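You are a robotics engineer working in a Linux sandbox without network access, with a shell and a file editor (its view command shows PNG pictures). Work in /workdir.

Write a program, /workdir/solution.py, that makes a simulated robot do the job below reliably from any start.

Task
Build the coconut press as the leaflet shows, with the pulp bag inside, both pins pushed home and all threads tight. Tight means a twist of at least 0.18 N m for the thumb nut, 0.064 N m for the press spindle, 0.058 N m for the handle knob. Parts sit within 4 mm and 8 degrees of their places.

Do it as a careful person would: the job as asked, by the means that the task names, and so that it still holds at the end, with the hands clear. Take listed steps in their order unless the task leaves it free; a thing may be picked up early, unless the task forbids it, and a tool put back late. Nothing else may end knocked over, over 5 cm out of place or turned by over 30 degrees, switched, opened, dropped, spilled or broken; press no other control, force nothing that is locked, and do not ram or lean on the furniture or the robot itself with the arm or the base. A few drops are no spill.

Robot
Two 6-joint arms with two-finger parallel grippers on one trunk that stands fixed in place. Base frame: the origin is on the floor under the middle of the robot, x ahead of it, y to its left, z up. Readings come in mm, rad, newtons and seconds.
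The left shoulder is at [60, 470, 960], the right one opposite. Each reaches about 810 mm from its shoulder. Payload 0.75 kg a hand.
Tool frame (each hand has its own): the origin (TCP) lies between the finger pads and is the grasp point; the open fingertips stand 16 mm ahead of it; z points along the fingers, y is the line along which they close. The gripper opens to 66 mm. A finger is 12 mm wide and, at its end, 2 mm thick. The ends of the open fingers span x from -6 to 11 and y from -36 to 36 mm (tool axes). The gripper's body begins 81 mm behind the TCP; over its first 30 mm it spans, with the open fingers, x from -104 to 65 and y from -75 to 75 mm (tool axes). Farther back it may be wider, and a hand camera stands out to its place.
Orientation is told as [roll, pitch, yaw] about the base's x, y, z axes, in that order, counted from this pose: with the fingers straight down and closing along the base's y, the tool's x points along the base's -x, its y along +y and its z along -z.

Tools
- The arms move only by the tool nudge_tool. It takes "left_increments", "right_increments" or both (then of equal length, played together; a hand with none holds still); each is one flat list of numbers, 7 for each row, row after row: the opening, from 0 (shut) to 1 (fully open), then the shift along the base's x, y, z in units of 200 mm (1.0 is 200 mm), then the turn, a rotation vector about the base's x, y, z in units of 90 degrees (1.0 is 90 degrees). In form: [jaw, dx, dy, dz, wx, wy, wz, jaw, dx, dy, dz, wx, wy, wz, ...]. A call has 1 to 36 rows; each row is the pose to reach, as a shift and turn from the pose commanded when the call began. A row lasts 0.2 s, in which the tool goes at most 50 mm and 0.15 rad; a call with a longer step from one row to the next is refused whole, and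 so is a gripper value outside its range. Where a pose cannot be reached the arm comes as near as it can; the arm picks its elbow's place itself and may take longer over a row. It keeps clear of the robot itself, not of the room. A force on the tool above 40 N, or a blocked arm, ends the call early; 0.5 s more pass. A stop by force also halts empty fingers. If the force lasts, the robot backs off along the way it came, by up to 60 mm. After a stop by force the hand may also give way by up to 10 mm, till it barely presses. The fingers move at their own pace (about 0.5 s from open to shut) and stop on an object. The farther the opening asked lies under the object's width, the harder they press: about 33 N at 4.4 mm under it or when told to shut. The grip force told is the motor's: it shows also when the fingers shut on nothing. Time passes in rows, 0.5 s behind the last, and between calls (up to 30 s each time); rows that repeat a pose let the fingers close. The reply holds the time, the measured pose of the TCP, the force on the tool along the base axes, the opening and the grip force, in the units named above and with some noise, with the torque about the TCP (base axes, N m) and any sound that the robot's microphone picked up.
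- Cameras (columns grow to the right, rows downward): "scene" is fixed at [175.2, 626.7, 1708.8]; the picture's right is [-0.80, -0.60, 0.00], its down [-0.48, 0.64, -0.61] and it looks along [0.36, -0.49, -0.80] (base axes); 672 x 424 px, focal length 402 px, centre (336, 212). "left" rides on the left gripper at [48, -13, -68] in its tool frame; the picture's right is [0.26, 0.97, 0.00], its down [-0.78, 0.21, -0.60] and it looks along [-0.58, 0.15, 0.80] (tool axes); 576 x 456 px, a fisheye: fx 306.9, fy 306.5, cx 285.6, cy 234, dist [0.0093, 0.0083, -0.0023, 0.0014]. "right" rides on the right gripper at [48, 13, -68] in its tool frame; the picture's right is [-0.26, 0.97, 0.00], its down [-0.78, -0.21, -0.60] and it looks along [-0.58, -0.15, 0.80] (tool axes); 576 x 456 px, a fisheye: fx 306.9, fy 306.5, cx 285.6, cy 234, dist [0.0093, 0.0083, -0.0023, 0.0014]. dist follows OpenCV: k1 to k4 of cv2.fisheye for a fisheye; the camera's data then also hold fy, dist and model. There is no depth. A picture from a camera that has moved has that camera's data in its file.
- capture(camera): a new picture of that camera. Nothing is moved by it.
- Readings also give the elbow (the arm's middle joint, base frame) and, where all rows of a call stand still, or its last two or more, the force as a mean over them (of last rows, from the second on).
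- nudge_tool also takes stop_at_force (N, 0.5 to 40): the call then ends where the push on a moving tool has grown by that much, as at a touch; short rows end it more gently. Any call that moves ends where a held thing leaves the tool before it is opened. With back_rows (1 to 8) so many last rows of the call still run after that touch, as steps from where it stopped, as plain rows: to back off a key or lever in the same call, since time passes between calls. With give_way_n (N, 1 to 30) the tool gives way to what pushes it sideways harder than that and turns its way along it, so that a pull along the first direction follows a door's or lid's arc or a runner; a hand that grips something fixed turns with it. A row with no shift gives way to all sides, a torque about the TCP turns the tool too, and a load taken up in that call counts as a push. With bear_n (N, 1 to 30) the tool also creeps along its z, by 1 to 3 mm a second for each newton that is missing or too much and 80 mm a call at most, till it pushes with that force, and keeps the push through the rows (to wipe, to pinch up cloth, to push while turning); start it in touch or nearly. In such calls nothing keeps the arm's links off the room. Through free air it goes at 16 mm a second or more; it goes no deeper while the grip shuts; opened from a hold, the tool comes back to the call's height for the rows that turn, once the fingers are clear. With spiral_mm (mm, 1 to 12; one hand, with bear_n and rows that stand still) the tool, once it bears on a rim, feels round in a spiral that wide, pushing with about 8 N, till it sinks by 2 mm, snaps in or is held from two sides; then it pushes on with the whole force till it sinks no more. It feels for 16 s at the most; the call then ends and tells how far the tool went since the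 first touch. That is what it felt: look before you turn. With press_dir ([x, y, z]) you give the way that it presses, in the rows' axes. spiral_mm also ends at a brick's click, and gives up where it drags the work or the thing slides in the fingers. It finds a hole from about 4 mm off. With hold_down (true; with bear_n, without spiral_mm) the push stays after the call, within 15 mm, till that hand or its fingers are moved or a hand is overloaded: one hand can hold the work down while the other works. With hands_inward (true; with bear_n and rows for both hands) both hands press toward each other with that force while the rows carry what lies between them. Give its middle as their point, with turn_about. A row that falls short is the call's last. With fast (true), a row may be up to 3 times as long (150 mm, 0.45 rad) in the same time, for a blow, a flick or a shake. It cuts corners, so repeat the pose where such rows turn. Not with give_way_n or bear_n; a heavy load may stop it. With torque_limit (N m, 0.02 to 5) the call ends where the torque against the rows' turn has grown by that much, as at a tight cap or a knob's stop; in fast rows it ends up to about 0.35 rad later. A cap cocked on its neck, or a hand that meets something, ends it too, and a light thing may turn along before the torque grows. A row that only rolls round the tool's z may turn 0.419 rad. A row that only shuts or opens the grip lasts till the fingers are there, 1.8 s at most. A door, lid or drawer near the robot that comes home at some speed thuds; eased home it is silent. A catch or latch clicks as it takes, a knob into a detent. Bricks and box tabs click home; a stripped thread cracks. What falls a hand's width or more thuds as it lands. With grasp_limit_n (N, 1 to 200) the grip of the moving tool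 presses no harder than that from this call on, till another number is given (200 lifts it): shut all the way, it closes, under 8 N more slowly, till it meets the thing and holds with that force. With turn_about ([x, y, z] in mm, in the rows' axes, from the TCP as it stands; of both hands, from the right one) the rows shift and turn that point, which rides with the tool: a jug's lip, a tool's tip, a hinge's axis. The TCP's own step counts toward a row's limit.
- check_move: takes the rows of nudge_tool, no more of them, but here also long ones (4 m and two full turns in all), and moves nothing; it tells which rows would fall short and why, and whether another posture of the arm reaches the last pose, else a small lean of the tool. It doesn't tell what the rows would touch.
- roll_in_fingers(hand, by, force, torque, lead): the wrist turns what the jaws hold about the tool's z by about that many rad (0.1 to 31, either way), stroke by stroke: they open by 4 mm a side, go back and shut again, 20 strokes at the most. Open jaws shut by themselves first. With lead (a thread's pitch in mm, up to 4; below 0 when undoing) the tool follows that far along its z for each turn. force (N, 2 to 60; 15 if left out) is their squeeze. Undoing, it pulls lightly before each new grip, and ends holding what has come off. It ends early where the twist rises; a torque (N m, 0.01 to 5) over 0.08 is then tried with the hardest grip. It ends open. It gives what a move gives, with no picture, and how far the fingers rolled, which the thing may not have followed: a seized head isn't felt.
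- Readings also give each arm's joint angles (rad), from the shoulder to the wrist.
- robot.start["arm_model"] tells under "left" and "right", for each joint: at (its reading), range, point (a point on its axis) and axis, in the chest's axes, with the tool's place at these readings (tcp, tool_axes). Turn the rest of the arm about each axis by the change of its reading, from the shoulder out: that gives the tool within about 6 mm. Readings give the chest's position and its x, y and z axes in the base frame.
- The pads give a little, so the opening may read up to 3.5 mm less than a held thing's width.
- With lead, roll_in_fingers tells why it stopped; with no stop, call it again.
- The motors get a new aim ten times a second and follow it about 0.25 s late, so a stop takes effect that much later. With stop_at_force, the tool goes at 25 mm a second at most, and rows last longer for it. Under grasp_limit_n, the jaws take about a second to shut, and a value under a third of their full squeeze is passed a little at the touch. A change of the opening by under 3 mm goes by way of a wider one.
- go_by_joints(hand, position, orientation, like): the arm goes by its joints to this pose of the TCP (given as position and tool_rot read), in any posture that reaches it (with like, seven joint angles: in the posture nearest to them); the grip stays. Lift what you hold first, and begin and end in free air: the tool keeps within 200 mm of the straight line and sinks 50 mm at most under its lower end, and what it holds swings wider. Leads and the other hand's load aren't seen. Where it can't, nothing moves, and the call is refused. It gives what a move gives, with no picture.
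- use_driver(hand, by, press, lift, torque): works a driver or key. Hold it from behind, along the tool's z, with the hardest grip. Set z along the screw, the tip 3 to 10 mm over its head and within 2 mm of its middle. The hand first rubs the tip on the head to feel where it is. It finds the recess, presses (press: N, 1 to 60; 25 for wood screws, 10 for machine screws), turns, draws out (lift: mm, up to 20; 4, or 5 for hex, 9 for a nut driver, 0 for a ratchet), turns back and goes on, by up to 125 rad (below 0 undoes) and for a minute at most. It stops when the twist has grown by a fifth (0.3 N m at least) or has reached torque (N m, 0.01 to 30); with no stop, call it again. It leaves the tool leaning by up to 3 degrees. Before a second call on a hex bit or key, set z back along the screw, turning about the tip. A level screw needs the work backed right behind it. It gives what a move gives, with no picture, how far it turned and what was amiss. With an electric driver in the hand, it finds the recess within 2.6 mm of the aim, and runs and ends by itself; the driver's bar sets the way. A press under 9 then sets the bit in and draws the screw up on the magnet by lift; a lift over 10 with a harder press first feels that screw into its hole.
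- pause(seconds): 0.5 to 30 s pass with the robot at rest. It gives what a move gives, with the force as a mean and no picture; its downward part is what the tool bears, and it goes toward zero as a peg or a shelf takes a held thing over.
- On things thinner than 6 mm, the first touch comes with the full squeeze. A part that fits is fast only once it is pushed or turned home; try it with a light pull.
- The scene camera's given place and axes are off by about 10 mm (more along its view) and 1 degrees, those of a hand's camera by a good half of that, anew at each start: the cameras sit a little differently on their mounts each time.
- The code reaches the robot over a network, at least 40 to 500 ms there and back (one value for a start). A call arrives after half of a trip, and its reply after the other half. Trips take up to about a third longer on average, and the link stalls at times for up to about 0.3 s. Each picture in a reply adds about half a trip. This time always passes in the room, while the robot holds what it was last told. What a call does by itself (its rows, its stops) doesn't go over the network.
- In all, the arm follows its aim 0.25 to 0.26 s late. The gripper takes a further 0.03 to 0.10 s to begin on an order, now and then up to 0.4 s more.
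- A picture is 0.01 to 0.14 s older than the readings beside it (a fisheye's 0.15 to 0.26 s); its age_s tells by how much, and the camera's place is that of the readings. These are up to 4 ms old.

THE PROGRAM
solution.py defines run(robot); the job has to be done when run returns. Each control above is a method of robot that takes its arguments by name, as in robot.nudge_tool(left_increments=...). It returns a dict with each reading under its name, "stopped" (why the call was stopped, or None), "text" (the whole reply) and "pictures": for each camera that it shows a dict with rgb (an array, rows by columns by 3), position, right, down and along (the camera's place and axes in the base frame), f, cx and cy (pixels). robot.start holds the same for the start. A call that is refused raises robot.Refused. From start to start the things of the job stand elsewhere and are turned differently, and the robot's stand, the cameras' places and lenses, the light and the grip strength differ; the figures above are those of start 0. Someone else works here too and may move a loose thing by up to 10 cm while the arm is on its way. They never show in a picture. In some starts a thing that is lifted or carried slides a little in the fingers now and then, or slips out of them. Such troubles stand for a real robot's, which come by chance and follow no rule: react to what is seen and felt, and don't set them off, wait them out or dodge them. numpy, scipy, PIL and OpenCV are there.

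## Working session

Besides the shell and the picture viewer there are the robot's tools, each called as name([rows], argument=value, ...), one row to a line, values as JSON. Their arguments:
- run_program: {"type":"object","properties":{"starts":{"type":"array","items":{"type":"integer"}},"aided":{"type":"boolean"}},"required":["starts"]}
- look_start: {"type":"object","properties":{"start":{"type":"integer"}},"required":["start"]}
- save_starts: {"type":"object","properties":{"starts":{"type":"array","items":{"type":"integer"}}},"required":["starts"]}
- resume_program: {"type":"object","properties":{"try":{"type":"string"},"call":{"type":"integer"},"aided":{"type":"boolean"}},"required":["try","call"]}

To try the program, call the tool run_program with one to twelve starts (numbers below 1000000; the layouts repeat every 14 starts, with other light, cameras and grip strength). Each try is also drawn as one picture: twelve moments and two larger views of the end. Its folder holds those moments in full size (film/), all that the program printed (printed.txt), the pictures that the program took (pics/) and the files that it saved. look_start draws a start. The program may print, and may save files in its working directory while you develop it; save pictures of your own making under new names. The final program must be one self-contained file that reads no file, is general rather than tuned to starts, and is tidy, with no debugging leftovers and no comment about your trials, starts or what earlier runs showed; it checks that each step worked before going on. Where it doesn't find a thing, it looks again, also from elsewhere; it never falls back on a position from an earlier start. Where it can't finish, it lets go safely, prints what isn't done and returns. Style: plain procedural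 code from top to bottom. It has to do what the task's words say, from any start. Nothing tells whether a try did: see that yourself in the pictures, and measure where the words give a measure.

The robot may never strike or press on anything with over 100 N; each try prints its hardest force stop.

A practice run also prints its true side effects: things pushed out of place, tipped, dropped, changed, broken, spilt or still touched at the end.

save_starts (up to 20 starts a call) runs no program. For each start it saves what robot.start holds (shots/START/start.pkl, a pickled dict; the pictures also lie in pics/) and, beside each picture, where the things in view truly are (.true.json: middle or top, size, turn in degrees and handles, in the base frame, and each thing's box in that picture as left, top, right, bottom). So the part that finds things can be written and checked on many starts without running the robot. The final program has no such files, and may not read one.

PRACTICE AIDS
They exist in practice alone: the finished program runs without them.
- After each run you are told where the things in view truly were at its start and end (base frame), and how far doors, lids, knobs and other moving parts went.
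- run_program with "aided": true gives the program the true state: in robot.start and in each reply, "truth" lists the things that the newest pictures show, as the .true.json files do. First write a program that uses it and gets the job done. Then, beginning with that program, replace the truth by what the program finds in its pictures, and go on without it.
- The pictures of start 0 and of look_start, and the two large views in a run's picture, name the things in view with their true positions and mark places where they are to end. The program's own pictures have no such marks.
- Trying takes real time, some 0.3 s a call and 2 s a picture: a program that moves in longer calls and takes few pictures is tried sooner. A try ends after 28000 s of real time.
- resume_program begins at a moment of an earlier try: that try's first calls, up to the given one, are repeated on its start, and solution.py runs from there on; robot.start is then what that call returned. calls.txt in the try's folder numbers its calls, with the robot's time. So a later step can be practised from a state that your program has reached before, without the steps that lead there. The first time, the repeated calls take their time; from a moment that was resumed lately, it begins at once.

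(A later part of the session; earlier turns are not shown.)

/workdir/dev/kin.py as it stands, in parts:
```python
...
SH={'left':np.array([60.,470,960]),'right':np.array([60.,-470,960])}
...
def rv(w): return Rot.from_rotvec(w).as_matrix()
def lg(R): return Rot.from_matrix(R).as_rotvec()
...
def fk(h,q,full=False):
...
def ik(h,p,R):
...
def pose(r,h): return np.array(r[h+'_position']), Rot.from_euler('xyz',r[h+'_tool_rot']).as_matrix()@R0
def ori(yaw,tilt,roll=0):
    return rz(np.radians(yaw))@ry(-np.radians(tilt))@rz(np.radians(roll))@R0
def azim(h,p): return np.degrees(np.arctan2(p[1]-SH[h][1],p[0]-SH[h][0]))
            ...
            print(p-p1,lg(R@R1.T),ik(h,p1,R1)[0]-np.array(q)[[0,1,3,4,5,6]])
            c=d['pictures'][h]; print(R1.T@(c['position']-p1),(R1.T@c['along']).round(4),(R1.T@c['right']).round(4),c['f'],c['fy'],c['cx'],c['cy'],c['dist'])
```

```bash
cd /workdir; cat > dev/rob0.py <<'E'
from kin import *
import time,pickle
np.set_printoptions(precision=2,suppress=True,linewidth=200)
class Rob:
    def __init__(s,robot):
        s.robot=robot; s.r=robot.start
        if 'left_position' not in s.r: s.r=robot.pause(seconds=0.5)
        s.C={h:pose(s.r,h) for h in SH}; s.jaw={h:1. for h in SH}; s.recs=[]; s.f=open('log.txt','w'); s.moves=[]
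    def log(s,*a): print(*a,file=s.f,flush=True)
    def send(s,h,path,jaw=None,**kw):
        if jaw is not None: s.jaw[h]=jaw
        for k in range(0,len(path),36):
            rows=[];C=s.C[h]; part=path[k:k+36]
            for p,R in part: rows+=[s.jaw[h],*((p-C[0])/200),*(lg(R@C[1].T)/(np.pi/2))]
            s.r=s.robot.nudge_tool(**{h+'_increments':[float(x) for x in rows]},**kw)
            s.C[h]=part[-1]; s.rep(h)
    def rep(s,h):
        r=s.r;p,R=pose(r,h);C=s.C[h]
        s.moves.append((h,C,{k:v for k,v in r.items() if k!='pictures'}))
        s.log(r['t'],h,'cmd',C[0],'e',p-C[0],np.degrees(lg(R@C[1].T)),'F',r[h+'_contact_force'],'M',r[h+'_moment'],'w',r[h+'_width'],r[h+'_gripper_force'],r['stopped'],{k:v for k,v in r.items() if not k.startswith(('left_','right_','chest','left joints','right joints')) and k not in('t','text','stopped','pictures','truth')})
    def line(s,h,p,R,step=40):
        C=s.C[h];p=np.array(p,float);d=p-C[0]; w=lg(R@C[1].T)
        n=int(max(np.linalg.norm(d)/step,np.linalg.norm(w)/0.13))+1
        return [(C[0]+d*i/n,rv(w*i/n)@C[1]) for i in range(1,n+1)]
    def jline(s,h,p,R):
        a=ik(h,*s.C[h])[0]; b,d=ik(h,np.array(p,float),R)
        if d>605: s.log('UNREACH',d)
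        n=1
        while True:
            path=[s.C[h]]+[fk(h,a+(b-a)*i/n) for i in range(1,n+1)]
            if all(np.linalg.norm(u[0]-v[0])<45 and np.linalg.norm(lg(u[1]@v[1].T))<0.145 for u,v in zip(path,path[1:])): return path[1:]
            n+=1
    def go(s,h,p,R=None,jaw=None,still=2,step=40,**kw):
        path=s.line(h,p,s.C[h][1] if R is None else R,step); s.send(h,path+[path[-1]]*still,jaw,**kw)
    def jgo(s,h,p,R,jaw=None,still=2):
        path=s.jline(h,p,R); s.send(h,path+[path[-1]]*still,jaw)
    def grip(s,h,jaw,**kw): s.send(h,[s.C[h]]*3,jaw,**kw)
    def cap(s,c):
        r=s.robot.capture(camera=c); pic=dict(r['pictures'][c]); pic['cam']=c; pic['truth']=r.get('truth'); pic['r']={k:v for k,v in s.r.items() if k not in('pictures','truth')}; pic['C']=dict(s.C)
        s.recs.append(pic); s.log('pic',len(s.recs)-1,c); return pic
    def save(s): pickle.dump(s.recs,open('recs.pkl','wb')); pickle.dump(s.moves,open('moves.pkl','wb'))
def mintilt(h,p,dmax=590,t0=0):
    t=t0
    while ik(h,np.array(p,float),ori(azim(h,p),t))[1]>dmax and t<80: t+=1
    return t
E
cat > solution.py <<'E'
import sys; sys.path.insert(0,'/workdir/dev')
from rob0 import *
def run(robot):
    b=Rob(robot); rng=np.random.default_rng(1)
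    b.jgo('left',[300,600,1050],ori(20,0))
    for h,sg in (('right',-1),('left',1)):
        for j in (0.75,0.5,0.25,0,1):
            b.grip(h,j); b.cap(h)
        for x,y,z,t,roll in [(400,300,1020,0,0),(350,300,980,-20,0),(450,300,980,-20,0),(550,300,980,0,0),(600,300,1000,10,60),(620,250,1000,20,120),(650,200,990,30,165),(560,100,990,20,165),(500,50,980,10,90),(480,30,900,15,0),(480,30,900,35,0),(480,30,900,15,-60),(480,60,980,15,-120),(520,150,990,0,-165),(500,400,990,0,-90),(450,450,990,0,0),(450,450,990,0,80),(330,250,990,0,0),(330,250,880,0,0),(330,250,880,20,0),(300,100,900,0,0),(300,300,1050,0,0)]:
            p=[x,y*sg,z]
            b.jgo(h,p,ori(azim(h,p),mintilt(h,p,t0=t),-sg*roll)); b.cap(h)
        b.jgo(h,[300,600*sg,1050],ori(20*sg,0))
    b.cap('scene')
    b.save()
E
```

```text
(no output)
```

run_program(starts=[0,1,3,5,8,13], aided=true)

```text
start 0: the program ran to its end; ended at 124 s after 112 calls; force stops 1, the hardest at 40 N; side effects: none; picture: runs/005_start0/film.png
truly, at the start (base frame, mm): press base middle [609.0, 31.0, 775.0], turned 7.0 degrees; square column middle [626.0, -292.0, 839.0], turned -90.0 degrees; locking pin middle [451.0, -262.0, 766.0], turned -90.0 degrees; thick washer middle [700.0, -364.0, 753.0], turned -147.0 degrees; square column middle [626.0, -362.0, 839.0], turned -90.0 degrees; locking pin middle [451.0, -318.0, 766.0], turned -90.0 degrees; thick washer middle [435.0, -2.0, 743.0], turned 174.0 degrees; milk cup middle [381.0, 415.0, 762.0], turned -155.0 degrees; little sieve middle [497.0, 500.0, 752.0], turned 132.0 degrees; spouted pan middle [643.0, 458.0, 759.0], turned 151.0 degrees; drain dish middle [654.0, 244.0, 763.0], turned -90.0 degrees; perforated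 barrel middle [494.0, 241.0, 785.0], turned 2.0 degrees; pulp bag middle [423.0, 84.0, 767.0], turned -179.0 degrees; pressure disc middle [481.0, 403.0, 770.0], turned -90.0 degrees; cross bar middle [753.0, -333.0, 755.0], turned -60.0 degrees; turning handle middle [564.0, -341.0, 764.0], turned 71.0 degrees
truly, at the end (base frame, mm): press base middle [609.0, 31.0, 775.0], turned 7.0 degrees; square column middle [626.0, -292.0, 839.0], turned -90.0 degrees; locking pin middle [451.0, -262.0, 766.0], turned -90.0 degrees; square column middle [626.0, -362.0, 839.0], turned -90.0 degrees; locking pin middle [451.0, -318.0, 766.0], turned -90.0 degrees; thick washer middle [435.0, -2.0, 743.0], turned 174.0 degrees; milk cup middle [381.0, 415.0, 762.0], turned -155.0 degrees; little sieve middle [497.0, 500.0, 752.0], turned 132.0 degrees; spouted pan middle [643.0, 458.0, 759.0], turned 151.0 degrees; drain dish middle [654.0, 244.0, 763.0], turned -90.0 degrees; perforated barrel middle [494.0, 241.0, 785.0], turned 2.0 degrees; pulp bag middle [423.0, 84.0, 767.0], turned -179.0 degrees; pressure disc middle [481.0, 403.0, 770.0], turned -90.0 degrees; cross bar middle [753.0, -333.0, 755.0], turned -60.0 degrees; turning handle middle [564.0, -341.0, 764.0], turned 71.0 degrees; thumb nut middle [464.0, -437.0, 747.0], turned -78.0 degrees

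start 1: the program ran to its end; ended at 141 s after 112 calls; force stops 1, the hardest at 40 N; side effects: none; picture: runs/005_start1/film.png
truly, at the start (base frame, mm): press base middle [516.0, 42.0, 775.0], turned -90.0 degrees; square column middle [576.0, -292.0, 839.0], turned -90.0 degrees; locking pin middle [401.0, -262.0, 766.0], turned -90.0 degrees; thick washer middle [374.0, -406.0, 750.0], turned -167.0 degrees; square column middle [576.0, -362.0, 839.0], turned -90.0 degrees; locking pin middle [401.0, -318.0, 766.0], turned -90.0 degrees; thick washer middle [387.0, -299.0, 753.0], turned -89.0 degrees; milk cup middle [369.0, 61.0, 756.0], turned -83.0 degrees; little sieve middle [451.0, 500.0, 752.0], turned -160.0 degrees; spouted pan middle [600.0, 409.0, 759.0], turned -106.0 degrees; drain dish middle [604.0, 244.0, 763.0], turned -90.0 degrees; perforated barrel middle [349.0, 245.0, 785.0], turned -161.0 degrees; pulp bag middle [335.0, -128.0, 776.0], turned 160.0 degrees; pressure disc middle [339.0, 385.0, 769.0], turned 7.0 degrees; cross bar middle [680.0, -151.0, 755.0], turned -85.0 degrees; turning handle middle [311.0, -288.0, 746.0], turned 86.0 degrees
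truly, at the end (base frame, mm): press base middle [516.0, 42.0, 775.0], turned -90.0 degrees; square column middle [576.0, -292.0, 839.0], turned -90.0 degrees; locking pin middle [401.0, -262.0, 766.0], turned -90.0 degrees; thick washer middle [374.0, -406.0, 750.0], turned -167.0 degrees; square column middle [576.0, -362.0, 839.0], turned -90.0 degrees; locking pin middle [401.0, -318.0, 766.0], turned -90.0 degrees; thick washer middle [387.0, -299.0, 753.0], turned -89.0 degrees; milk cup middle [369.0, 61.0, 756.0], turned -83.0 degrees; little sieve middle [451.0, 500.0, 752.0], turned -160.0 degrees; spouted pan middle [600.0, 409.0, 759.0], turned -106.0 degrees; drain dish middle [604.0, 244.0, 763.0], turned -90.0 degrees; perforated barrel middle [349.0, 245.0, 785.0], turned -161.0 degrees; pulp bag middle [335.0, -128.0, 776.0], turned 160.0 degrees; pressure disc middle [339.0, 385.0, 769.0], turned 7.0 degrees; cross bar middle [680.0, -151.0, 755.0], turned -85.0 degrees; turning handle middle [311.0, -288.0, 746.0], turned 86.0 degrees

start 3: the program ran to its end; ended at 151 s after 112 calls; force stops 1, the hardest at 40 N; side effects: none; picture: runs/005_start3/film.png
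truly, at the start (base frame, mm): press base middle [511.0, 28.0, 775.0], turned -90.0 degrees; square column middle [576.0, -292.0, 839.0], turned -90.0 degrees; locking pin middle [401.0, -262.0, 766.0], turned -90.0 degrees; thick washer middle [643.0, -270.0, 753.0], turned 51.0 degrees; square column middle [576.0, -362.0, 839.0], turned -90.0 degrees; locking pin middle [401.0, -318.0, 766.0], turned -90.0 degrees; thick washer middle [624.0, -394.0, 753.0], turned 145.0 degrees; milk cup middle [369.0, 319.0, 766.0], turned -1.0 degrees; little sieve middle [367.0, 240.0, 762.0], turned -59.0 degrees; spouted pan middle [591.0, 455.0, 759.0], turned -96.0 degrees; drain dish middle [605.0, 248.0, 763.0], turned -89.0 degrees; perforated barrel middle [479.0, 239.0, 785.0], turned -89.0 degrees; pulp bag middle [398.0, -174.0, 777.0], turned -90.0 degrees; pressure disc middle [382.0, 482.0, 766.0], turned 61.0 degrees; cross bar middle [693.0, -266.0, 760.0], turned 65.0 degrees; turning handle middle [491.0, -176.0, 756.0], turned -116.0 degrees
truly, at the end (base frame, mm): press base middle [511.0, 28.0, 775.0], turned -90.0 degrees; square column middle [576.0, -292.0, 839.0], turned -90.0 degrees; locking pin middle [401.0, -262.0, 766.0], turned -90.0 degrees; thick washer middle [643.0, -270.0, 753.0], turned 51.0 degrees; square column middle [576.0, -362.0, 839.0], turned -90.0 degrees; locking pin middle [401.0, -318.0, 766.0], turned -90.0 degrees; milk cup middle [369.0, 319.0, 766.0], turned -1.0 degrees; little sieve middle [367.0, 240.0, 762.0], turned -59.0 degrees; spouted pan middle [591.0, 455.0, 759.0], turned -96.0 degrees; drain dish middle [605.0, 248.0, 763.0], turned -89.0 degrees; perforated barrel middle [479.0, 239.0, 785.0],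 turned -89.0 degrees; pulp bag middle [398.0, -174.0, 777.0], turned -90.0 degrees; pressure disc middle [382.0, 482.0, 766.0], turned 61.0 degrees; cross bar middle [693.0, -266.0, 760.0], turned 65.0 degrees; turning handle middle [491.0, -176.0, 756.0], turned -116.0 degrees; thumb nut middle [364.0, -399.0, 757.0], turned 7.0 degrees

start 5: the program ran to its end; ended at 124 s after 112 calls; force stops 1, the hardest at 40 N; side effects: none; picture: runs/005_start5/film.png
truly, at the start (base frame, mm): press base middle [461.0, 28.0, 775.0], turned -91.0 degrees; square column middle [526.0, -292.0, 839.0], turned -90.0 degrees; locking pin middle [351.0, -262.0, 766.0], turned -90.0 degrees; thick washer middle [488.0, -262.0, 753.0], turned -33.0 degrees; square column middle [526.0, -362.0, 839.0], turned -90.0 degrees; locking pin middle [351.0, -318.0, 766.0], turned -90.0 degrees; thick washer middle [490.0, -317.0, 753.0], turned 41.0 degrees; milk cup middle [288.0, 76.0, 756.0], turned -21.0 degrees; little sieve middle [395.0, 482.0, 752.0], turned 21.0 degrees; spouted pan middle [526.0, 415.0, 759.0], turned -170.0 degrees; drain dish middle [554.0, 244.0, 763.0], turned -90.0 degrees; perforated barrel middle [428.0, 238.0, 785.0], turned -90.0 degrees; pulp bag middle [372.0, -162.0, 777.0], turned -35.0 degrees; pressure disc middle [349.0, 347.0, 770.0], turned -81.0 degrees; cross bar middle [570.0, -315.0, 766.0], turned 90.0 degrees; turning handle middle [682.0, -279.0, 746.0], turned -51.0 degrees
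truly, at the end (base frame, mm): press base middle [461.0, 28.0, 775.0], turned -91.0 degrees; square column middle [526.0, -292.0, 839.0], turned -90.0 degrees; locking pin middle [351.0, -262.0, 766.0], turned -90.0 degrees; thick washer middle [488.0, -262.0, 753.0], turned -33.0 degrees; square column middle [526.0, -362.0, 839.0], turned -90.0 degrees; locking pin middle [351.0, -318.0, 766.0], turned -90.0 degrees; thick washer middle [490.0, -317.0, 753.0], turned 41.0 degrees; milk cup middle [288.0, 76.0, 756.0], turned -21.0 degrees; little sieve middle [395.0, 482.0, 752.0], turned 21.0 degrees; spouted pan middle [526.0, 415.0, 759.0], turned -170.0 degrees; drain dish middle [554.0, 244.0, 763.0], turned -90.0 degrees; perforated barrel middle [428.0, 238.0, 785.0], turned -90.0 degrees; pulp bag middle [372.0, -162.0, 777.0], turned -35.0 degrees; pressure disc middle [349.0, 347.0, 770.0], turned -81.0 degrees; cross bar middle [570.0, -315.0, 766.0], turned 90.0 degrees; turning handle middle [682.0, -279.0, 746.0], turned -51.0 degrees

start 8: the program ran to its end; ended at 137 s after 112 calls; force stops 1, the hardest at 40 N; side effects: none; picture: runs/005_start8/film.png
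truly, at the start (base frame, mm): press base middle [491.0, 23.0, 775.0], turned -179.0 degrees; square column middle [576.0, -292.0, 839.0], turned -90.0 degrees; locking pin middle [401.0, -262.0, 766.0], turned -90.0 degrees; thick washer middle [390.0, -197.0, 753.0], turned 106.0 degrees; square column middle [576.0, -362.0, 839.0], turned -90.0 degrees; locking pin middle [401.0, -318.0, 766.0], turned -90.0 degrees; milk cup middle [384.0, 306.0, 766.0], turned -90.0 degrees; little sieve middle [331.0, 92.0, 752.0], turned -3.0 degrees; spouted pan middle [575.0, 449.0, 759.0], turned 124.0 degrees; drain dish middle [604.0, 244.0, 763.0], turned -90.0 degrees; perforated barrel middle [478.0, 238.0, 785.0], turned -90.0 degrees; pulp bag middle [353.0, -395.0, 777.0], turned 31.0 degrees; pressure disc middle [396.0, 441.0, 770.0], turned -54.0 degrees; cross bar middle [719.0, -266.0, 754.0], turned -65.0 degrees; turning handle middle [682.0, -101.0, 746.0], turned 6.0 degrees; thumb nut middle [331.0, -98.0, 747.0], turned 59.0 degrees
truly, at the end (base frame, mm): press base middle [491.0, 23.0, 775.0], turned -179.0 degrees; square column middle [576.0, -292.0, 839.0], turned -90.0 degrees; locking pin middle [401.0, -262.0, 766.0], turned -90.0 degrees; thick washer middle [390.0, -197.0, 753.0], turned 106.0 degrees; square column middle [576.0, -362.0, 839.0], turned -90.0 degrees; locking pin middle [401.0, -318.0, 766.0], turned -90.0 degrees; thick washer middle [546.0, -128.0, 753.0], turned -147.0 degrees; milk cup middle [384.0, 306.0, 766.0], turned -90.0 degrees; little sieve middle [331.0, 92.0, 752.0], turned -3.0 degrees; spouted pan middle [575.0, 449.0, 759.0], turned 124.0 degrees; drain dish middle [604.0, 244.0, 763.0], turned -90.0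 degrees; perforated barrel middle [478.0, 238.0, 785.0], turned -90.0 degrees; pulp bag middle [353.0, -395.0, 777.0], turned 31.0 degrees; pressure disc middle [396.0, 441.0, 770.0], turned -54.0 degrees; cross bar middle [719.0, -266.0, 754.0], turned -65.0 degrees; turning handle middle [682.0, -101.0, 746.0], turned 6.0 degrees

start 13: the program ran to its end; ended at 156 s after 112 calls; force stops 0; side effects: none; picture: runs/005_start13/film.png
truly, at the start (base frame, mm): press base middle [519.0, -39.0, 775.0], turned 0.0 degrees; square column middle [526.0, -342.0, 839.0], turned -90.0 degrees; locking pin middle [351.0, -312.0, 766.0], turned -90.0 degrees; square column middle [526.0, -412.0, 839.0], turned -90.0 degrees; locking pin middle [351.0, -368.0, 766.0], turned -90.0 degrees; thick washer middle [450.0, -584.0, 743.0], turned 170.0 degrees; milk cup middle [306.0, 266.0, 766.0], turned -83.0 degrees; little sieve middle [310.0, 71.0, 752.0], turned 44.0 degrees; spouted pan middle [554.0, 371.0, 759.0], turned 103.0 degrees; drain dish middle [554.0, 194.0, 763.0], turned -90.0 degrees; perforated barrel middle [428.0, 188.0, 785.0], turned -90.0 degrees; pulp bag middle [348.0, -224.0, 777.0], turned -90.0 degrees; pressure disc middle [298.0, 368.0, 770.0], turned 150.0 degrees; cross bar middle [672.0, -274.0, 749.0], turned 104.0 degrees; turning handle middle [602.0, -459.0, 754.0], turned 7.0 degrees; thumb nut middle [305.0, -54.0, 747.0], turned -119.0 degrees
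truly, at the end (base frame, mm): press base middle [519.0, -39.0, 775.0], turned 0.0 degrees; square column middle [526.0, -342.0, 839.0], turned -90.0 degrees; locking pin middle [351.0, -312.0, 766.0], turned -90.0 degrees; square column middle [526.0, -412.0, 839.0], turned -90.0 degrees; locking pin middle [351.0, -368.0, 766.0], turned -90.0 degrees; thick washer middle [450.0, -584.0, 743.0], turned 170.0 degrees; milk cup middle [306.0, 266.0, 766.0], turned -83.0 degrees; little sieve middle [310.0, 71.0, 752.0], turned 44.0 degrees; spouted pan middle [554.0, 371.0, 759.0], turned 103.0 degrees; drain dish middle [554.0, 194.0, 763.0], turned -90.0 degrees; perforated barrel middle [428.0, 188.0, 785.0], turned -90.0 degrees; pulp bag middle [348.0, -224.0, 777.0], turned -90.0 degrees; pressure disc middle [298.0, 368.0, 770.0], turned 150.0 degrees; cross bar middle [672.0, -274.0, 749.0], turned 104.0 degrees; turning handle middle [602.0, -459.0, 754.0], turned 7.0 degrees; thumb nut middle [305.0, -54.0, 747.0], turned -119.0 degrees
```

```bash
cd /workdir; for s in 0 1 3 5 8 13; do stat -c '%n %y' runs/005_start$s/solution.py runs/005_start$s/recs.pkl | cut -c1-60; done; grep -v "None\|^pic" runs/005_start*/log.txt | cut -c1-420 | head -3; python3 -c "
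import pickle,numpy as np,cv2
R=pickle.load(open('runs/005_start5/recs.pkl','rb'))
print(len(R), R[6]['truth'][:2] if isinstance(R[6]['truth'],list) else R[6]['truth'])
for i in (6,7,14,23): print([t['name'] for t in R[i]['truth']])
ims=[R[i]['rgb'] for i in (3,1,14,16,23,41)]
cv2.imwrite('pics/a.png',np.vstack([np.hstack(ims[:3]),np.hstack(ims[3:])])[...,::-1])
"
```

```text
runs/005_start0/solution.py 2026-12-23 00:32:37.247206663 +0
runs/005_start0/recs.pkl 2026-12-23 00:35:32.625086970 +0000
runs/005_start1/solution.py 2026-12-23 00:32:08.221245032 +0
runs/005_start1/recs.pkl 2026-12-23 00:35:18.121086358 +0000
runs/005_start3/solution.py 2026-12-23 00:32:11.041759329 +0
runs/005_start3/recs.pkl 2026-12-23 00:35:30.321086872 +0000
runs/005_start5/solution.py 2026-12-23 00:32:10.202965539 +0
runs/005_start5/recs.pkl 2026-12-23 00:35:10.377086031 +0000
runs/005_start8/solution.py 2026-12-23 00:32:10.389187933 +0
runs/005_start8/recs.pkl 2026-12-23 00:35:24.801086640 +0000
runs/005_start13/solution.py 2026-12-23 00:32:34.855617062 +
runs/005_start13/recs.pkl 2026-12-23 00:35:52.041087788 +000
runs/005_start0/log.txt:63.6 right cmd [ 300. -600. 1050.] e [18.5 39.9  1.9] [ 2.96 -0.94 11.12] F [-0.8, -0.5, -1.2] M [-0.03, -0.2, -0.02] w 65.9 0.1 stopped in row 10 (right hand): the force on the tool passed its limit at 40 N (the readings are from after the stop); the commanded pose is now the measured one {'stops so far': '1, the hardest at 40 N', 'stopped in row 10 (right hand)': 'the force on the tool passe
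runs/005_start1/log.txt:72.5 right cmd [ 300. -600. 1050.] e [20.3 41.5  2.5] [ 2.86 -0.86 11.12] F [-1.0, -0.1, -2.0] M [-0.04, -0.17, 0.0] w 66.0 0.1 stopped in row 10 (right hand): the force on the tool passed its limit at 40 N (the readings are from after the stop); the commanded pose is now the measured one {'stops so far': '1, the hardest at 40 N', 'stopped in row 10 (right hand)': 'the force on the tool passed
runs/005_start3/log.txt:77.4 right cmd [ 300. -600. 1050.] e [22.5 41.7 -0.8] [ 2.06 -0.73 10.2 ] F [-0.9, 0.4, -1.7] M [-0.05, -0.2, 0.03] w 66.0 0.0 stopped in row 10 (right hand): the force on the tool passed its limit at 40 N (the readings are from after the stop); the commanded pose is now the measured one {'stops so far': '1, the hardest at 40 N', 'stopped in row 10 (right hand)': 'the force on the tool passed 
55 [{'name': 'press base', 'centre': [461.0, 28.0, 775.0], 'size': [224.0, 198.0, 71.0], 'yaw': -91.0, 'tilt': 0, 'foot_top_z': [740.0, 811.0]}, {'name': 'square column', 'centre': [526.0, -292.0, 839.0], 'size': [14.0, 14.0, 179.0], 'yaw': -90.0, 'tilt': 0, 'foot_top_z': [750.0, 929.0]}]
['press base', 'square column', 'locking pin', 'thick washer', 'square column', 'locking pin', 'thick washer', 'milk cup', 'little sieve', 'spouted pan', 'drain dish', 'perforated barrel', 'pulp bag', 'pressure disc', 'cross bar', 'turning handle']
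['press base', 'square column', 'locking pin', 'thick washer', 'square column', 'locking pin', 'thick washer', 'milk cup', 'little sieve', 'spouted pan', 'drain dish', 'perforated barrel', 'pulp bag', 'pressure disc', 'cross bar', 'turning handle']
['press base', 'square column', 'locking pin', 'thick washer', 'square column', 'locking pin', 'thick washer', 'milk cup', 'little sieve', 'spouted pan', 'drain dish', 'perforated barrel', 'pulp bag', 'pressure disc', 'cross bar', 'turning handle']
['press base', 'square column', 'locking pin', 'thick washer', 'square column', 'locking pin', 'thick washer', 'milk cup', 'little sieve', 'spouted pan', 'drain dish', 'perforated barrel', 'pulp bag', 'pressure disc', 'cross bar', 'turning handle']
```

View /workdir/pics/a.png

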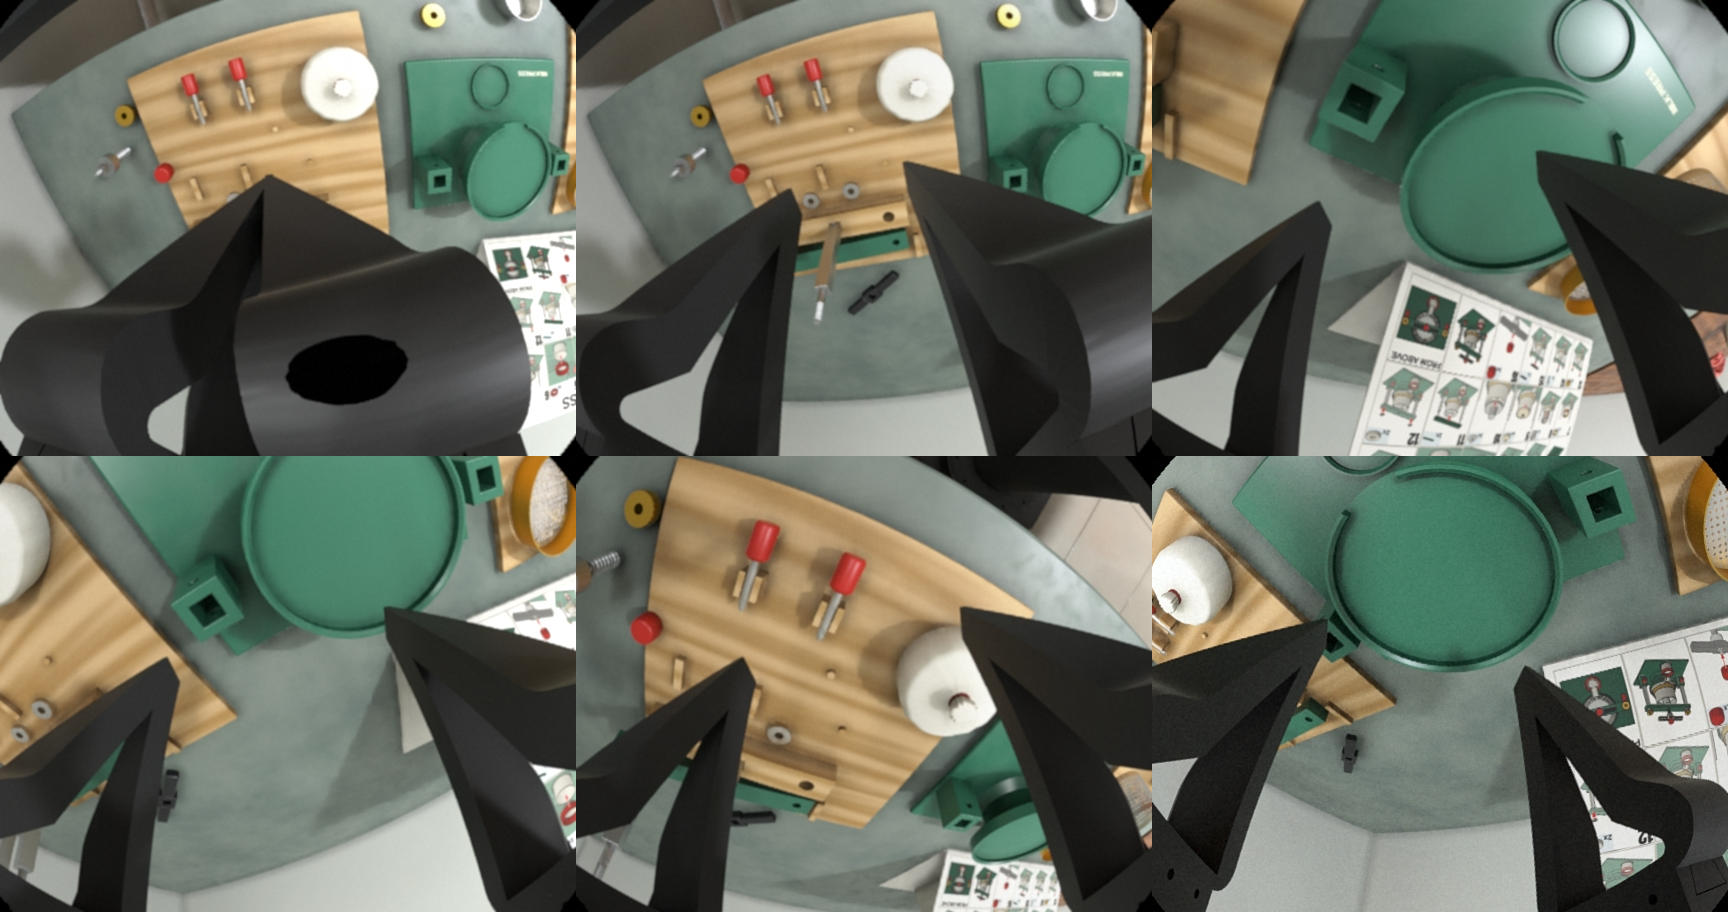

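```bash
cd /workdir
cat > dev/cam.py <<'E'
from kin import *
import cv2
def campose(pic): return np.array(pic['position'],float), np.array([pic['right'],pic['down'],pic['along']]).T
def orth(R): u,_,v=np.linalg.svd(R); return u@v
def projc(pic,X):
    X=np.asarray(X,float)
    if 'dist' not in pic: return np.stack([pic['f']*X[...,0]/X[...,2]+pic['cx'],pic['f']*X[...,1]/X[...,2]+pic['cy']],-1)
    r=np.hypot(X[...,0],X[...,1])+1e-9; t=np.arctan2(r,X[...,2]); k=pic['dist']; t2=t*t
    s=t*(1+t2*(k[0]+t2*(k[1]+t2*(k[2]+t2*k[3]))))/r
    return np.stack([pic['f']*s*X[...,0]+pic['cx'],pic['fy']*s*X[...,1]+pic['cy']],-1)
def rays(pic,uv):
    uv=np.asarray(uv,float); x=(uv[...,0]-pic['cx'])/pic['f']; y=(uv[...,1]-pic['cy'])/pic.get('fy',pic['f'])
    if 'dist' not in pic:
        d=np.stack([x,y,np.ones_like(x)],-1); return d/np.linalg.norm(d,axis=-1,keepdims=True)
    r=np.hypot(x,y)+1e-12; t=r.copy(); k=pic['dist']
    for _ in range(6): t2=t*t; t=r/(1+t2*(k[0]+t2*(k[1]+t2*(k[2]+t2*k[3]))))
    return np.stack([np.sin(t)*x/r,np.sin(t)*y/r,np.cos(t)],-1)
def proj(pic,P,X): return projc(pic,(np.asarray(X,float)-P[0])@P[1])
def onplane(pic,P,uv,z):
    d=rays(pic,uv)@P[1].T; return P[0]+d*((z-P[0][2])/d[...,2])[...,None]
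E
cat > dev/boxcal.py <<'E'
from cam import *
import json,pickle,itertools
from scipy.optimize import least_squares
np.set_printoptions(precision=2,suppress=True,linewidth=200)
for s in range(14):
    d=pickle.load(open(f'/workdir/shots/{s}/start.pkl','rb'))
    for h in ('left','right'):
        pic=d['pictures'][h]; P=campose(pic); T=[t for t in json.load(open(f'/workdir/shots/{s}/pics/000_{h}.true.json'))['things'] if 'box' in t and t['name'] in('thick washer','locking pin','thumb nut','milk cup','little sieve','drain dish','pulp bag','perforated barrel','turning handle','square column')]
        if len(T)<3: continue
        X=np.array([t['centre'] for t in T]); uv=np.array([[(t['box'][0]+t['box'][2])/2,(t['box'][1]+t['box'][3])/2] for t in T])
        f=lambda x:np.r_[(proj(pic,(P[0]+x[:3],rv(x[3:])@P[1]),X)-uv).ravel(),x[:3]/5]
        r=least_squares(f,np.zeros(6),loss='soft_l1')
        print(s,h,len(T),r.x[:3],np.degrees(r.x[3:]),np.abs(r.fun).mean().round(1),np.abs(f(np.zeros(6))).mean().round(1))
E
python3 dev/boxcal.py
```

```text
0 left 7 [-1.35 -6.95 -2.07] [-0.82 -0.38  2.75] 1.3 4.4
0 right 11 [4.21 1.2  1.59] [ 0.27 -0.58  0.34] 1.8 3.7
1 left 12 [-19.13   1.82   0.18] [-3.69 -1.73  4.35] 3.0 15.1
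1 right 11 [ 43.06 -19.75  -4.82] [ 4.51  6.49 -1.79] 3.2 7.7
2 left 9 [-1.41 -0.34  9.34] [-2.1   1.84  2.98] 0.6 8.1
2 right 11 [ 5.79 -2.53 -3.83] [-0.72 -0.12 -0.95] 2.3 6.2
3 left 8 [-2.07  0.19 -6.09] [ 0.92 -1.71 -0.37] 3.7 6.1
3 right 10 [ 1.66 -3.01 -5.88] [ 5.15 -0.5  -3.64] 2.9 11.4
4 left 10 [1.98 2.85 2.54] [-1.03  1.49 -1.66] 1.2 6.2
4 right 11 [-9.   -7.92 -1.4 ] [ 1.19 -1.06  0.44] 1.3 2.0
5 left 11 [-13.17  10.16  -0.69] [-0.85  0.62 -2.78] 4.2 10.7
5 right 11 [  0.73 -13.96 -16.18] [0.54 0.12 0.08] 2.7 5.5
6 left 9 [ 2.38  2.97 -0.45] [0.11 0.02 0.14] 2.3 3.3
6 right 12 [-7.6  -3.1   8.76] [ 1.85  0.81 -3.68] 3.1 9.7
7 left 8 [-6.56 -3.99  3.06] [-0.19 -2.12 -0.01] 1.9 4.8
7 right 10 [ 1.49 -1.05  1.83] [-0.57 -0.22  0.79] 4.0 4.2
8 left 11 [ 0.12  1.33 -0.58] [-1.86  1.36  1.97] 3.2 7.1
8 right 12 [  4.84 -13.91  -6.52] [ 1.49 -0.54  1.26] 2.5 3.6
9 left 8 [-3.4  -0.33  3.02] [ 3.97 -2.15  3.05] 0.8 16.2
9 right 12 [-0.93 -6.24 -3.72] [ 0.7  -2.47 -1.  ] 2.1 6.6
10 left 12 [-20.64   2.53  11.4 ] [-0.31  0.86  3.25] 1.6 6.7
10 right 12 [ -0.08  -7.26 -11.1 ] [3.15 1.16 1.52] 3.6 11.4
11 left 8 [ -6.63 -12.    -5.14] [-2.18 -1.85 -1.58] 1.7 9.4
11 right 11 [ 8.16 -5.97  8.96] [ 4.68  2.76 -5.89] 3.3 14.0
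12 left 9 [-20.07   2.63  -4.77] [ 0.19 -6.32 -0.57] 5.4 9.4
12 right 10 [ 6.56 -2.15  6.25] [-1.27  0.65  2.49] 2.5 6.1
13 left 11 [-7.91 12.22 -3.45] [-4.13  0.31  1.11] 3.1 8.7
13 right 12 [ 0.77 -8.26  2.75] [-0.5  -1.49  2.87] 2.7 6.1
```

```bash
cd /workdir; cat > dev/sfm.py <<'E'
from cam import *
import pickle,sys,time
from scipy.optimize import least_squares
np.set_printoptions(precision=2,suppress=True,linewidth=200)
def fmask(pics):
    g=np.stack([p['rgb'].max(2) for p in pics]); m=(np.percentile(g,60,axis=0)<70).astype(np.uint8)
    return cv2.dilate(m,np.ones((9,9),np.uint8))==0
def feats(pic,mask,P):
    res=max(0.6,(P[0][2]-750)/307*0.8)
    xs=np.arange(200,900,res);ys=np.arange(-650,650,res)
    X=np.stack([*np.meshgrid(xs,ys),np.full((len(ys),len(xs)),750.)],-1)
    uv=proj(pic,P,X).astype(np.float32)
    g=cv2.cvtColor(pic['rgb'],cv2.COLOR_RGB2GRAY)
    o=cv2.remap(g,uv[...,0],uv[...,1],cv2.INTER_CUBIC); m=cv2.remap(mask.astype(np.uint8),uv[...,0],uv[...,1],cv2.INTER_NEAREST)
    m=cv2.erode(m,np.ones((9,9),np.uint8))
    k,d=cv2.SIFT_create(contrastThreshold=0.012).detectAndCompute(o,m)
    if not k: return np.zeros((0,2)),np.zeros((0,3)),np.zeros((0,128),np.float32)
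    pt=np.array([a.pt for a in k]); W=np.c_[200+pt[:,0]*res,-650+pt[:,1]*res,np.full(len(pt),750)]
    return proj(pic,P,W),W,d
def ba(pics,poses_fn,x0,prior,obs,npt,X,iters=15,loss=1.0):
    ci,pi,uv=obs; x=x0.copy(); n=len(x)
    def res(x,X):
        Ps=poses_fn(x); c=np.array([p[0] for p in Ps])[ci]; R=np.array([p[1] for p in Ps])[ci]
        return projc(pics[0],np.einsum('ni,nij->nj',X[pi]-c,R))-uv
    for it in range(iters):
        r=res(x,X); sc=max(loss,10*0.6**it); w=1/(1+(r**2).sum(1)/sc**2)/0.3**2
        Jx=np.stack([(res(x+np.eye(n)[k]*prior[k]*1e-3,X)-r)/(prior[k]*1e-3) for k in range(n)],-1)
        JX=np.stack([(res(x,X+np.eye(3)[k]*1e-2)-r)/1e-2 for k in range(3)],-1)
        Jw=Jx*w[:,None,None]
        A=Jw.reshape(-1,n).T@Jx.reshape(-1,n)+np.diag(1/prior**2); b=Jw.reshape(-1,n).T@r.ravel()+x/prior**2
        V=np.zeros((npt,3,3));W=np.zeros((npt,n,3));g=np.zeros((npt,3))
        np.add.at(V,pi,np.einsum('n,nai,naj->nij',w,JX,JX));np.add.at(W,pi,np.einsum('nai,naj->nij',Jw,JX));np.add.at(g,pi,np.einsum('n,nai,na->ni',w,JX,r))
        V[:,2,2]+=1/200**2; g[:,2]+=(X[:,2]-750)/200**2; V+=np.eye(3)*1e-6
        Vi=np.linalg.inv(V); WV=W@Vi
        S=A-np.einsum('pik,pjk->ij',WV,W,optimize=True); dx=-np.linalg.solve(S,b-np.einsum('pik,pk->i',WV,g))
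        X=X-np.einsum('pij,pj->pi',Vi,g+np.einsum('pik,i->pk',W,dx)); x=x+dx
    return x,X,res(x,X),np.linalg.inv(S)
def tracks(pics):
    mask=fmask(pics); F=[feats(p,mask,campose(p)) for p in pics]
    par={}
    def find(a):
        while par.setdefault(a,a)!=a: a=par[a]
        return a
    for i in range(len(F)):
        for j in range(i):
            if len(F[i][0])<3 or len(F[j][0])<3: continue
            a,b=F[i][2],F[j][2]; D=np.sqrt(np.maximum((a*a).sum(1)[:,None]+(b*b).sum(1)-2*a@b.T,0))
            D[np.linalg.norm(F[i][1][:,None]-F[j][1][None],axis=-1)>70]=600
            o=np.argsort(D,1)[:,:2]; k=np.arange(len(D)); ok=(D[k,o[:,0]]<0.65*D[k,o[:,1]])&(D[k,o[:,0]]<200)&(D.argmin(0)[o[:,0]]==k)
            if ok.sum()<8: continue
            for u in k[ok]: par[find((i,u))]=find((j,o[u,0]))
    G={}
    for a in list(par): G.setdefault(find(a),[]).append(a)
    G=[g for g in G.values() if len(g)>=3 and len({a[0] for a in g})==len(g)]
    ci=np.array([a[0] for g in G for a in g]);pi=np.array([k for k,g in enumerate(G) for a in g]);uv=np.array([F[a[0]][0][a[1]] for g in G for a in g])
    X=np.array([np.mean([F[a[0]][1][a[1]] for a in g],0) for g in G])
    return (ci,pi,uv),X
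if __name__=='__main__':
  for s in sys.argv[1:]:
    R=pickle.load(open(f'/workdir/runs/005_start{s}/recs.pkl','rb'))
    for h,pics in (('right',R[4:27]),('left',R[31:54])):
        obs,X=tracks(pics); pickle.dump((obs,X),open(f'/workdir/dev/tr_{s}_{h}.pkl','wb'))
        P0=[campose(p) for p in pics]
        fn=lambda x:[(P[0]+d[:3],rv(d[3:])@orth(P[1])) for P,d in zip(P0,x.reshape(-1,6))]
        x,X,r,C=ba(pics,fn,np.zeros(6*len(pics)),np.tile([10,10,10,.06,.06,.06],len(pics)),obs,len(X),X)
        print(s,h,len(X),len(r),np.median(np.linalg.norm(r,axis=1)))
        if s==sys.argv[1]:
          for i,(p,d) in enumerate(zip(pics,x.reshape(-1,6))):
            pp,RR=pose(p['r'],h)
            print(i,(obs[0]==i).sum(),ik(h,pp,RR)[0],d[:3],np.degrees(d[3:]),'tool',RR.T@d[:3],np.degrees(RR.T@d[3:]))
E
time python3 dev/sfm.py 3 5 0 1 8 13
```

```text
3 right 655 2652 0.45577545258410257
0 144 [0.43 0.01 1.77 0.   1.37 0.42] [4.73 4.41 1.76] [ 1.56 -0.59 -1.36] tool [-4.72  4.39 -1.82] [-1.57 -0.59  1.35]
1 193 [ 0.46  0.06  1.62  0.01  1.45 -0.  ] [3.64 5.39 0.68] [ 1.72 -0.33 -1.07] tool [-5.65  3.24 -0.63] [-1.39 -1.06  1.07]
2 222 [ 0.52  0.17  1.64  0.    1.66 -0.01] [3.41 3.23 0.06] [ 1.24 -0.19 -1.29] tool [-4.3   1.09 -1.52] [-1.34 -0.79  0.9 ]
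3 142 [ 0.41  0.48  1.18  0.01  1.82 -0.  ] [ 2.38  3.59 -2.13] [ 1.2  -0.58 -0.96] tool [-4.12  2.33  0.8 ] [-1.14 -1.02  0.61]
4 83 [ 0.33  0.59  0.97  0.01  1.59 -0.  ] [ 1.83  6.21 -0.33] [ 1.44 -0.69 -0.85] tool [-3.77  5.26  0.34] [-1.14 -1.13  0.84]
5 69 [ 0.3   0.69  0.74  0.02  1.56 -1.05] [-0.01  7.5  -1.32] [ 1.79 -0.29 -0.25] tool [-7.18  1.83  1.76] [-0.07 -1.77  0.49]
6 73 [ 0.37  0.72  0.71  0.01  1.39 -2.1 ] [-3.03  3.91 -2.66] [ 2.09 -0.   -0.21] tool [-5.17 -0.46  2.15] [ 1.55 -1.17  0.8 ]
7 76 [ 0.43  0.8   0.64 -0.    1.22 -2.87] [-3.92  1.9  -2.97] [ 1.96  0.42 -0.15] tool [-4.59 -2.22  1.34] [ 1.72 -0.03  1.04]
8 103 [ 0.63  0.82  0.58 -0.    1.4  -2.88] [-4.3  -3.37 -5.38] [ 2.11  1.19 -0.2 ] tool [-6.67  1.95  3.24] [ 2.2  -0.29  0.99]
9 88 [ 0.75  0.81  0.6   0.02  1.45 -1.58] [-5.64 -1.73 -8.09] [ 2.19  1.55 -0.2 ] tool [-2.54  7.26  6.42] [ 0.4 -2.5  0.9]
10 129 [ 0.8   0.8   0.88  0.01  1.2  -0.01] [-6.24 -2.65 -3.49] [ 2.14  1.28 -0.99] tool [6.93 2.67 1.74] [-2.06 -0.68  1.59]
11 84 [ 0.8   0.63  1.37  0.02  0.57 -0.02] [-4.97 -5.51 -0.17] [ 2.28  1.34 -1.42] tool [ 6.33 -0.2  -3.86] [-1.37 -0.74  2.56]
12 60 [ 0.81  0.8   0.9  -0.01  1.19  1.05] [-4.57 -4.52 -1.46] [ 1.94  1.13 -1.03] tool [ 3.47 -5.6  -0.25] [-1.44  1.27  1.56]
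13 69 [ 0.78  0.74  0.81 -0.02  1.39  2.1 ] [-4.26 -3.51 -3.9 ] [ 1.47  0.96 -0.59] tool [-2.59 -5.62  2.72] [0.49 1.53 0.93]
14 86 [ 0.62  0.79  0.59 -0.01  1.71  2.88] [-4.04 -2.96 -3.88] [ 1.79  0.45 -0.34] tool [-5.05 -1.32  3.59] [1.47 1.08 0.44]
15 19 [ 0.17  0.34  1.38 -0.02  1.45  1.58] [  2.49 -20.07  13.25] [ 5.58 -1.58  1.37] tool [-20.43  -1.12 -12.87] [-2.46  5.22 -1.51]
16 56 [0.05 0.15 1.65 0.01 1.37 0.  ] [9.66 4.81 6.33] [ 0.98 -1.26 -1.27] tool [-9.74  4.41 -6.5 ] [-0.95 -1.32  1.24]
17 103 [ 0.04  0.15  1.64  0.02  1.39 -1.4 ] [5.61 4.85 3.61] [ 1.3  -1.23 -1.28] tool [-5.54 -4.83 -3.74] [ 1.07 -1.49  1.22]
18 230 [ 0.67  0.01  1.82  0.01  1.34 -0.01] [1.9  2.81 0.99] [ 1.73  0.52 -1.4 ] tool [-3.23  0.99 -1.03] [-1.69 -0.7   1.37]
19 180 [ 0.68  0.12  2.04  0.01  0.98 -0.01] [ 1.67 -0.92  3.02] [ 1.56  0.41 -2.18] tool [-0.76 -1.74 -3.02] [-1.43 -0.68  2.2 ]
20 97 [ 0.68 -0.02  2.3   0.01  0.53 -0.01] [ 2.97 -3.12  5.89] [ 1.8   0.41 -2.21] tool [-2.24 -4.27 -5.48] [-0.84 -0.83  2.63]
21 124 [ 0.99  0.36  1.62  0.01  1.16 -0.  ] [-2.9  -5.23 -0.54] [ 1.65  1.58 -1.71] tool [ 5.97 -0.44  0.52] [-2.22 -0.52  1.71]
22 222 [ 0.62 -0.19  1.83  0.    1.51 -0.  ] [3.61 4.95 0.63] [ 1.76  0.21 -0.87] tool [-5.82  1.93 -0.66] [-1.57 -0.86  0.85]
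3 left 579 2296 0.3645206835018705
0 0 [-0.51 -0.28  1.88  0.02  1.55 -0.16] [0. 0. 0.] [0. 0. 0.] tool [0. 0. 0.] [0. 0. 0.]
1 191 [ 0.45  0.06  1.61  0.02  1.48 -0.02] [ 1.68 -0.05 -1.02] [ 0.52  0.79 -0.47] tool [-1.54  0.73  0.99] [-0.12  0.95  0.45]
2 160 [ 0.52  0.18  1.61  0.02  1.69 -0.01] [ 1.99 -0.24 -0.93] [ 0.17  0.71 -0.57] tool [-2.04  0.8   0.25] [0.01 0.71 0.59]
3 224 [ 0.41  0.49  1.17  0.02  1.84 -0.  ] [-1.38  0.85 -2.84] [ 0.16  0.71 -0.36] tool [0.52 0.3  3.21] [0.01 0.72 0.37]
4 154 [ 0.33  0.61  0.93  0.02  1.62 -0.  ] [-3.01  2.02 -2.93] [ 0.36  0.85 -0.27] tool [3.45 0.98 2.97] [-0.07  0.92  0.25]
5 135 [ 0.3   0.71  0.69  0.02  1.61 -1.05] [-2.83  0.27 -3.11] [0.84 1.2  0.02] tool [ 1.12 -3.01  2.72] [0.99 1.08 0.02]
6 83 [ 0.38  0.73  0.68 -0.01  1.43 -2.08] [-3.37  0.53 -2.69] [1.21 0.81 0.06] tool [-2.62 -3.1   1.55] [1.44 0.12 0.21]
7 102 [ 0.44  0.8   0.63 -0.03  1.22 -2.86] [-2.25  0.46 -4.04] [1.22 0.73 0.05] tool [-3.89 -0.46  2.5 ] [ 1.01 -0.94  0.36]
8 106 [ 0.64  0.82  0.56 -0.02  1.41 -2.87] [-2.71  2.32 -0.41] [ 0.88 -0.11  0.13] tool [-3.29 -1.17 -0.82] [ 0.86 -0.22  0.15]
9 57 [ 0.76  0.84  0.53  0.01  1.51 -1.58] [0.29 1.71 3.43] [0.89 0.07 0.07] tool [ 1.42 -0.07 -3.57] [0.67 0.59 0.08]
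10 64 [ 0.8   0.84  0.85  0.03  1.22 -0.02] [1.86 0.9  3.89] [ 0.33  0.17 -0.57] tool [-1.46  1.89 -3.7 ] [0.03 0.37 0.57]
11 59 [ 0.8   0.62  1.36  0.05  0.6  -0.04] [ 1.24 -1.85  3.61] [ 0.38  0.01 -1.06] tool [-3.79 -0.44 -1.88] [0.35 0.31 1.03]
12 64 [0.81 0.79 0.91 0.01 1.18 1.04] [0.82 1.39 3.77] [ 0.28 -0.03 -0.62] tool [-1.61  0.26 -3.76] [-0.18  0.05  0.66]
13 56 [ 0.79  0.72  0.83 -0.02  1.38  2.1 ] [-0.29  4.48  2.75] [ 0.17 -0.26 -0.23] tool [-3.98  0.81 -3.36] [ 0.19 -0.18  0.29]
14 69 [ 0.62  0.77  0.61 -0.02  1.7   2.89] [-2.08  1.41 -0.66] [ 0.88  0.15 -0.05] tool [-2.45  0.71  0.49] [ 0.45 -0.77  0.11]
15 49 [ 0.17  0.33  1.38 -0.01  1.44  1.58] [-4.7   0.21 -4.38] [ 0.39  0.94 -0.52] tool [0.59 4.59 4.46] [-0.99 -0.24  0.52]
16 68 [ 0.04  0.15  1.63  0.03  1.39 -0.01] [-2.74  0.27 -3.43] [ 0.24  1.54 -0.71] tool [2.65 0.22 3.5 ] [-0.18  1.57  0.67]
17 70 [ 0.05  0.15  1.62  0.01  1.43 -1.39] [-2.83 -3.48 -3.91] [ 0.78  1.63 -0.54] tool [-3.08 -3.05  4.07] [1.52 1.01 0.49]
18 177 [ 0.67  0.01  1.79  0.02  1.36 -0.02] [ 3.65 -0.47  0.53] [ 0.29  0.39 -0.75] tool [-3.11  1.94 -0.65] [0.01 0.51 0.74]
19 100 [ 0.67  0.12  2.02  0.03  1.   -0.02] [ 3.54 -4.14  1.51] [ 0.11  0.63 -1.27] tool [-5.36 -1.02 -1.48] [0.32 0.59 1.26]
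20 51 [ 0.67 -0.03  2.29  0.06  0.55 -0.06] [ 3.77 -5.36  0.84] [ 0.11  0.55 -1.68] tool [-6.25 -1.72  1.26] [0.79 0.53 1.5 ]
21 74 [ 0.98  0.36  1.62  0.02  1.17 -0.02] [ 5.61 -0.73  4.67] [-0.14  0.18 -1.14] tool [-3.67  4.18 -4.78] [0.23 0.01 1.14]
22 183 [ 0.61 -0.19  1.81  0.02  1.53 -0.02] [ 3.75 -0.51  0.09] [ 0.44  0.5  -0.34] tool [-3.35  1.77 -0.18] [-0.07  0.67  0.33]
5 right 294 1206 0.34373287023508964
5 left 765 3004 0.39137273619811547
0 right 421 1679 0.36914189328171804
0 left 478 1831 0.40656548526295344
1 right 447 1834 0.3603316554689989
1 left 713 2791 0.42116910394253537
8 right 653 2656 0.41288987444808656
8 left 632 2576 0.3570967287150426
13 right 469 1953 0.35583071868071997
13 left 576 2250 0.33372378293749394
real	6m42.857s
user	9m45.857s
sys	0m38.597s
```

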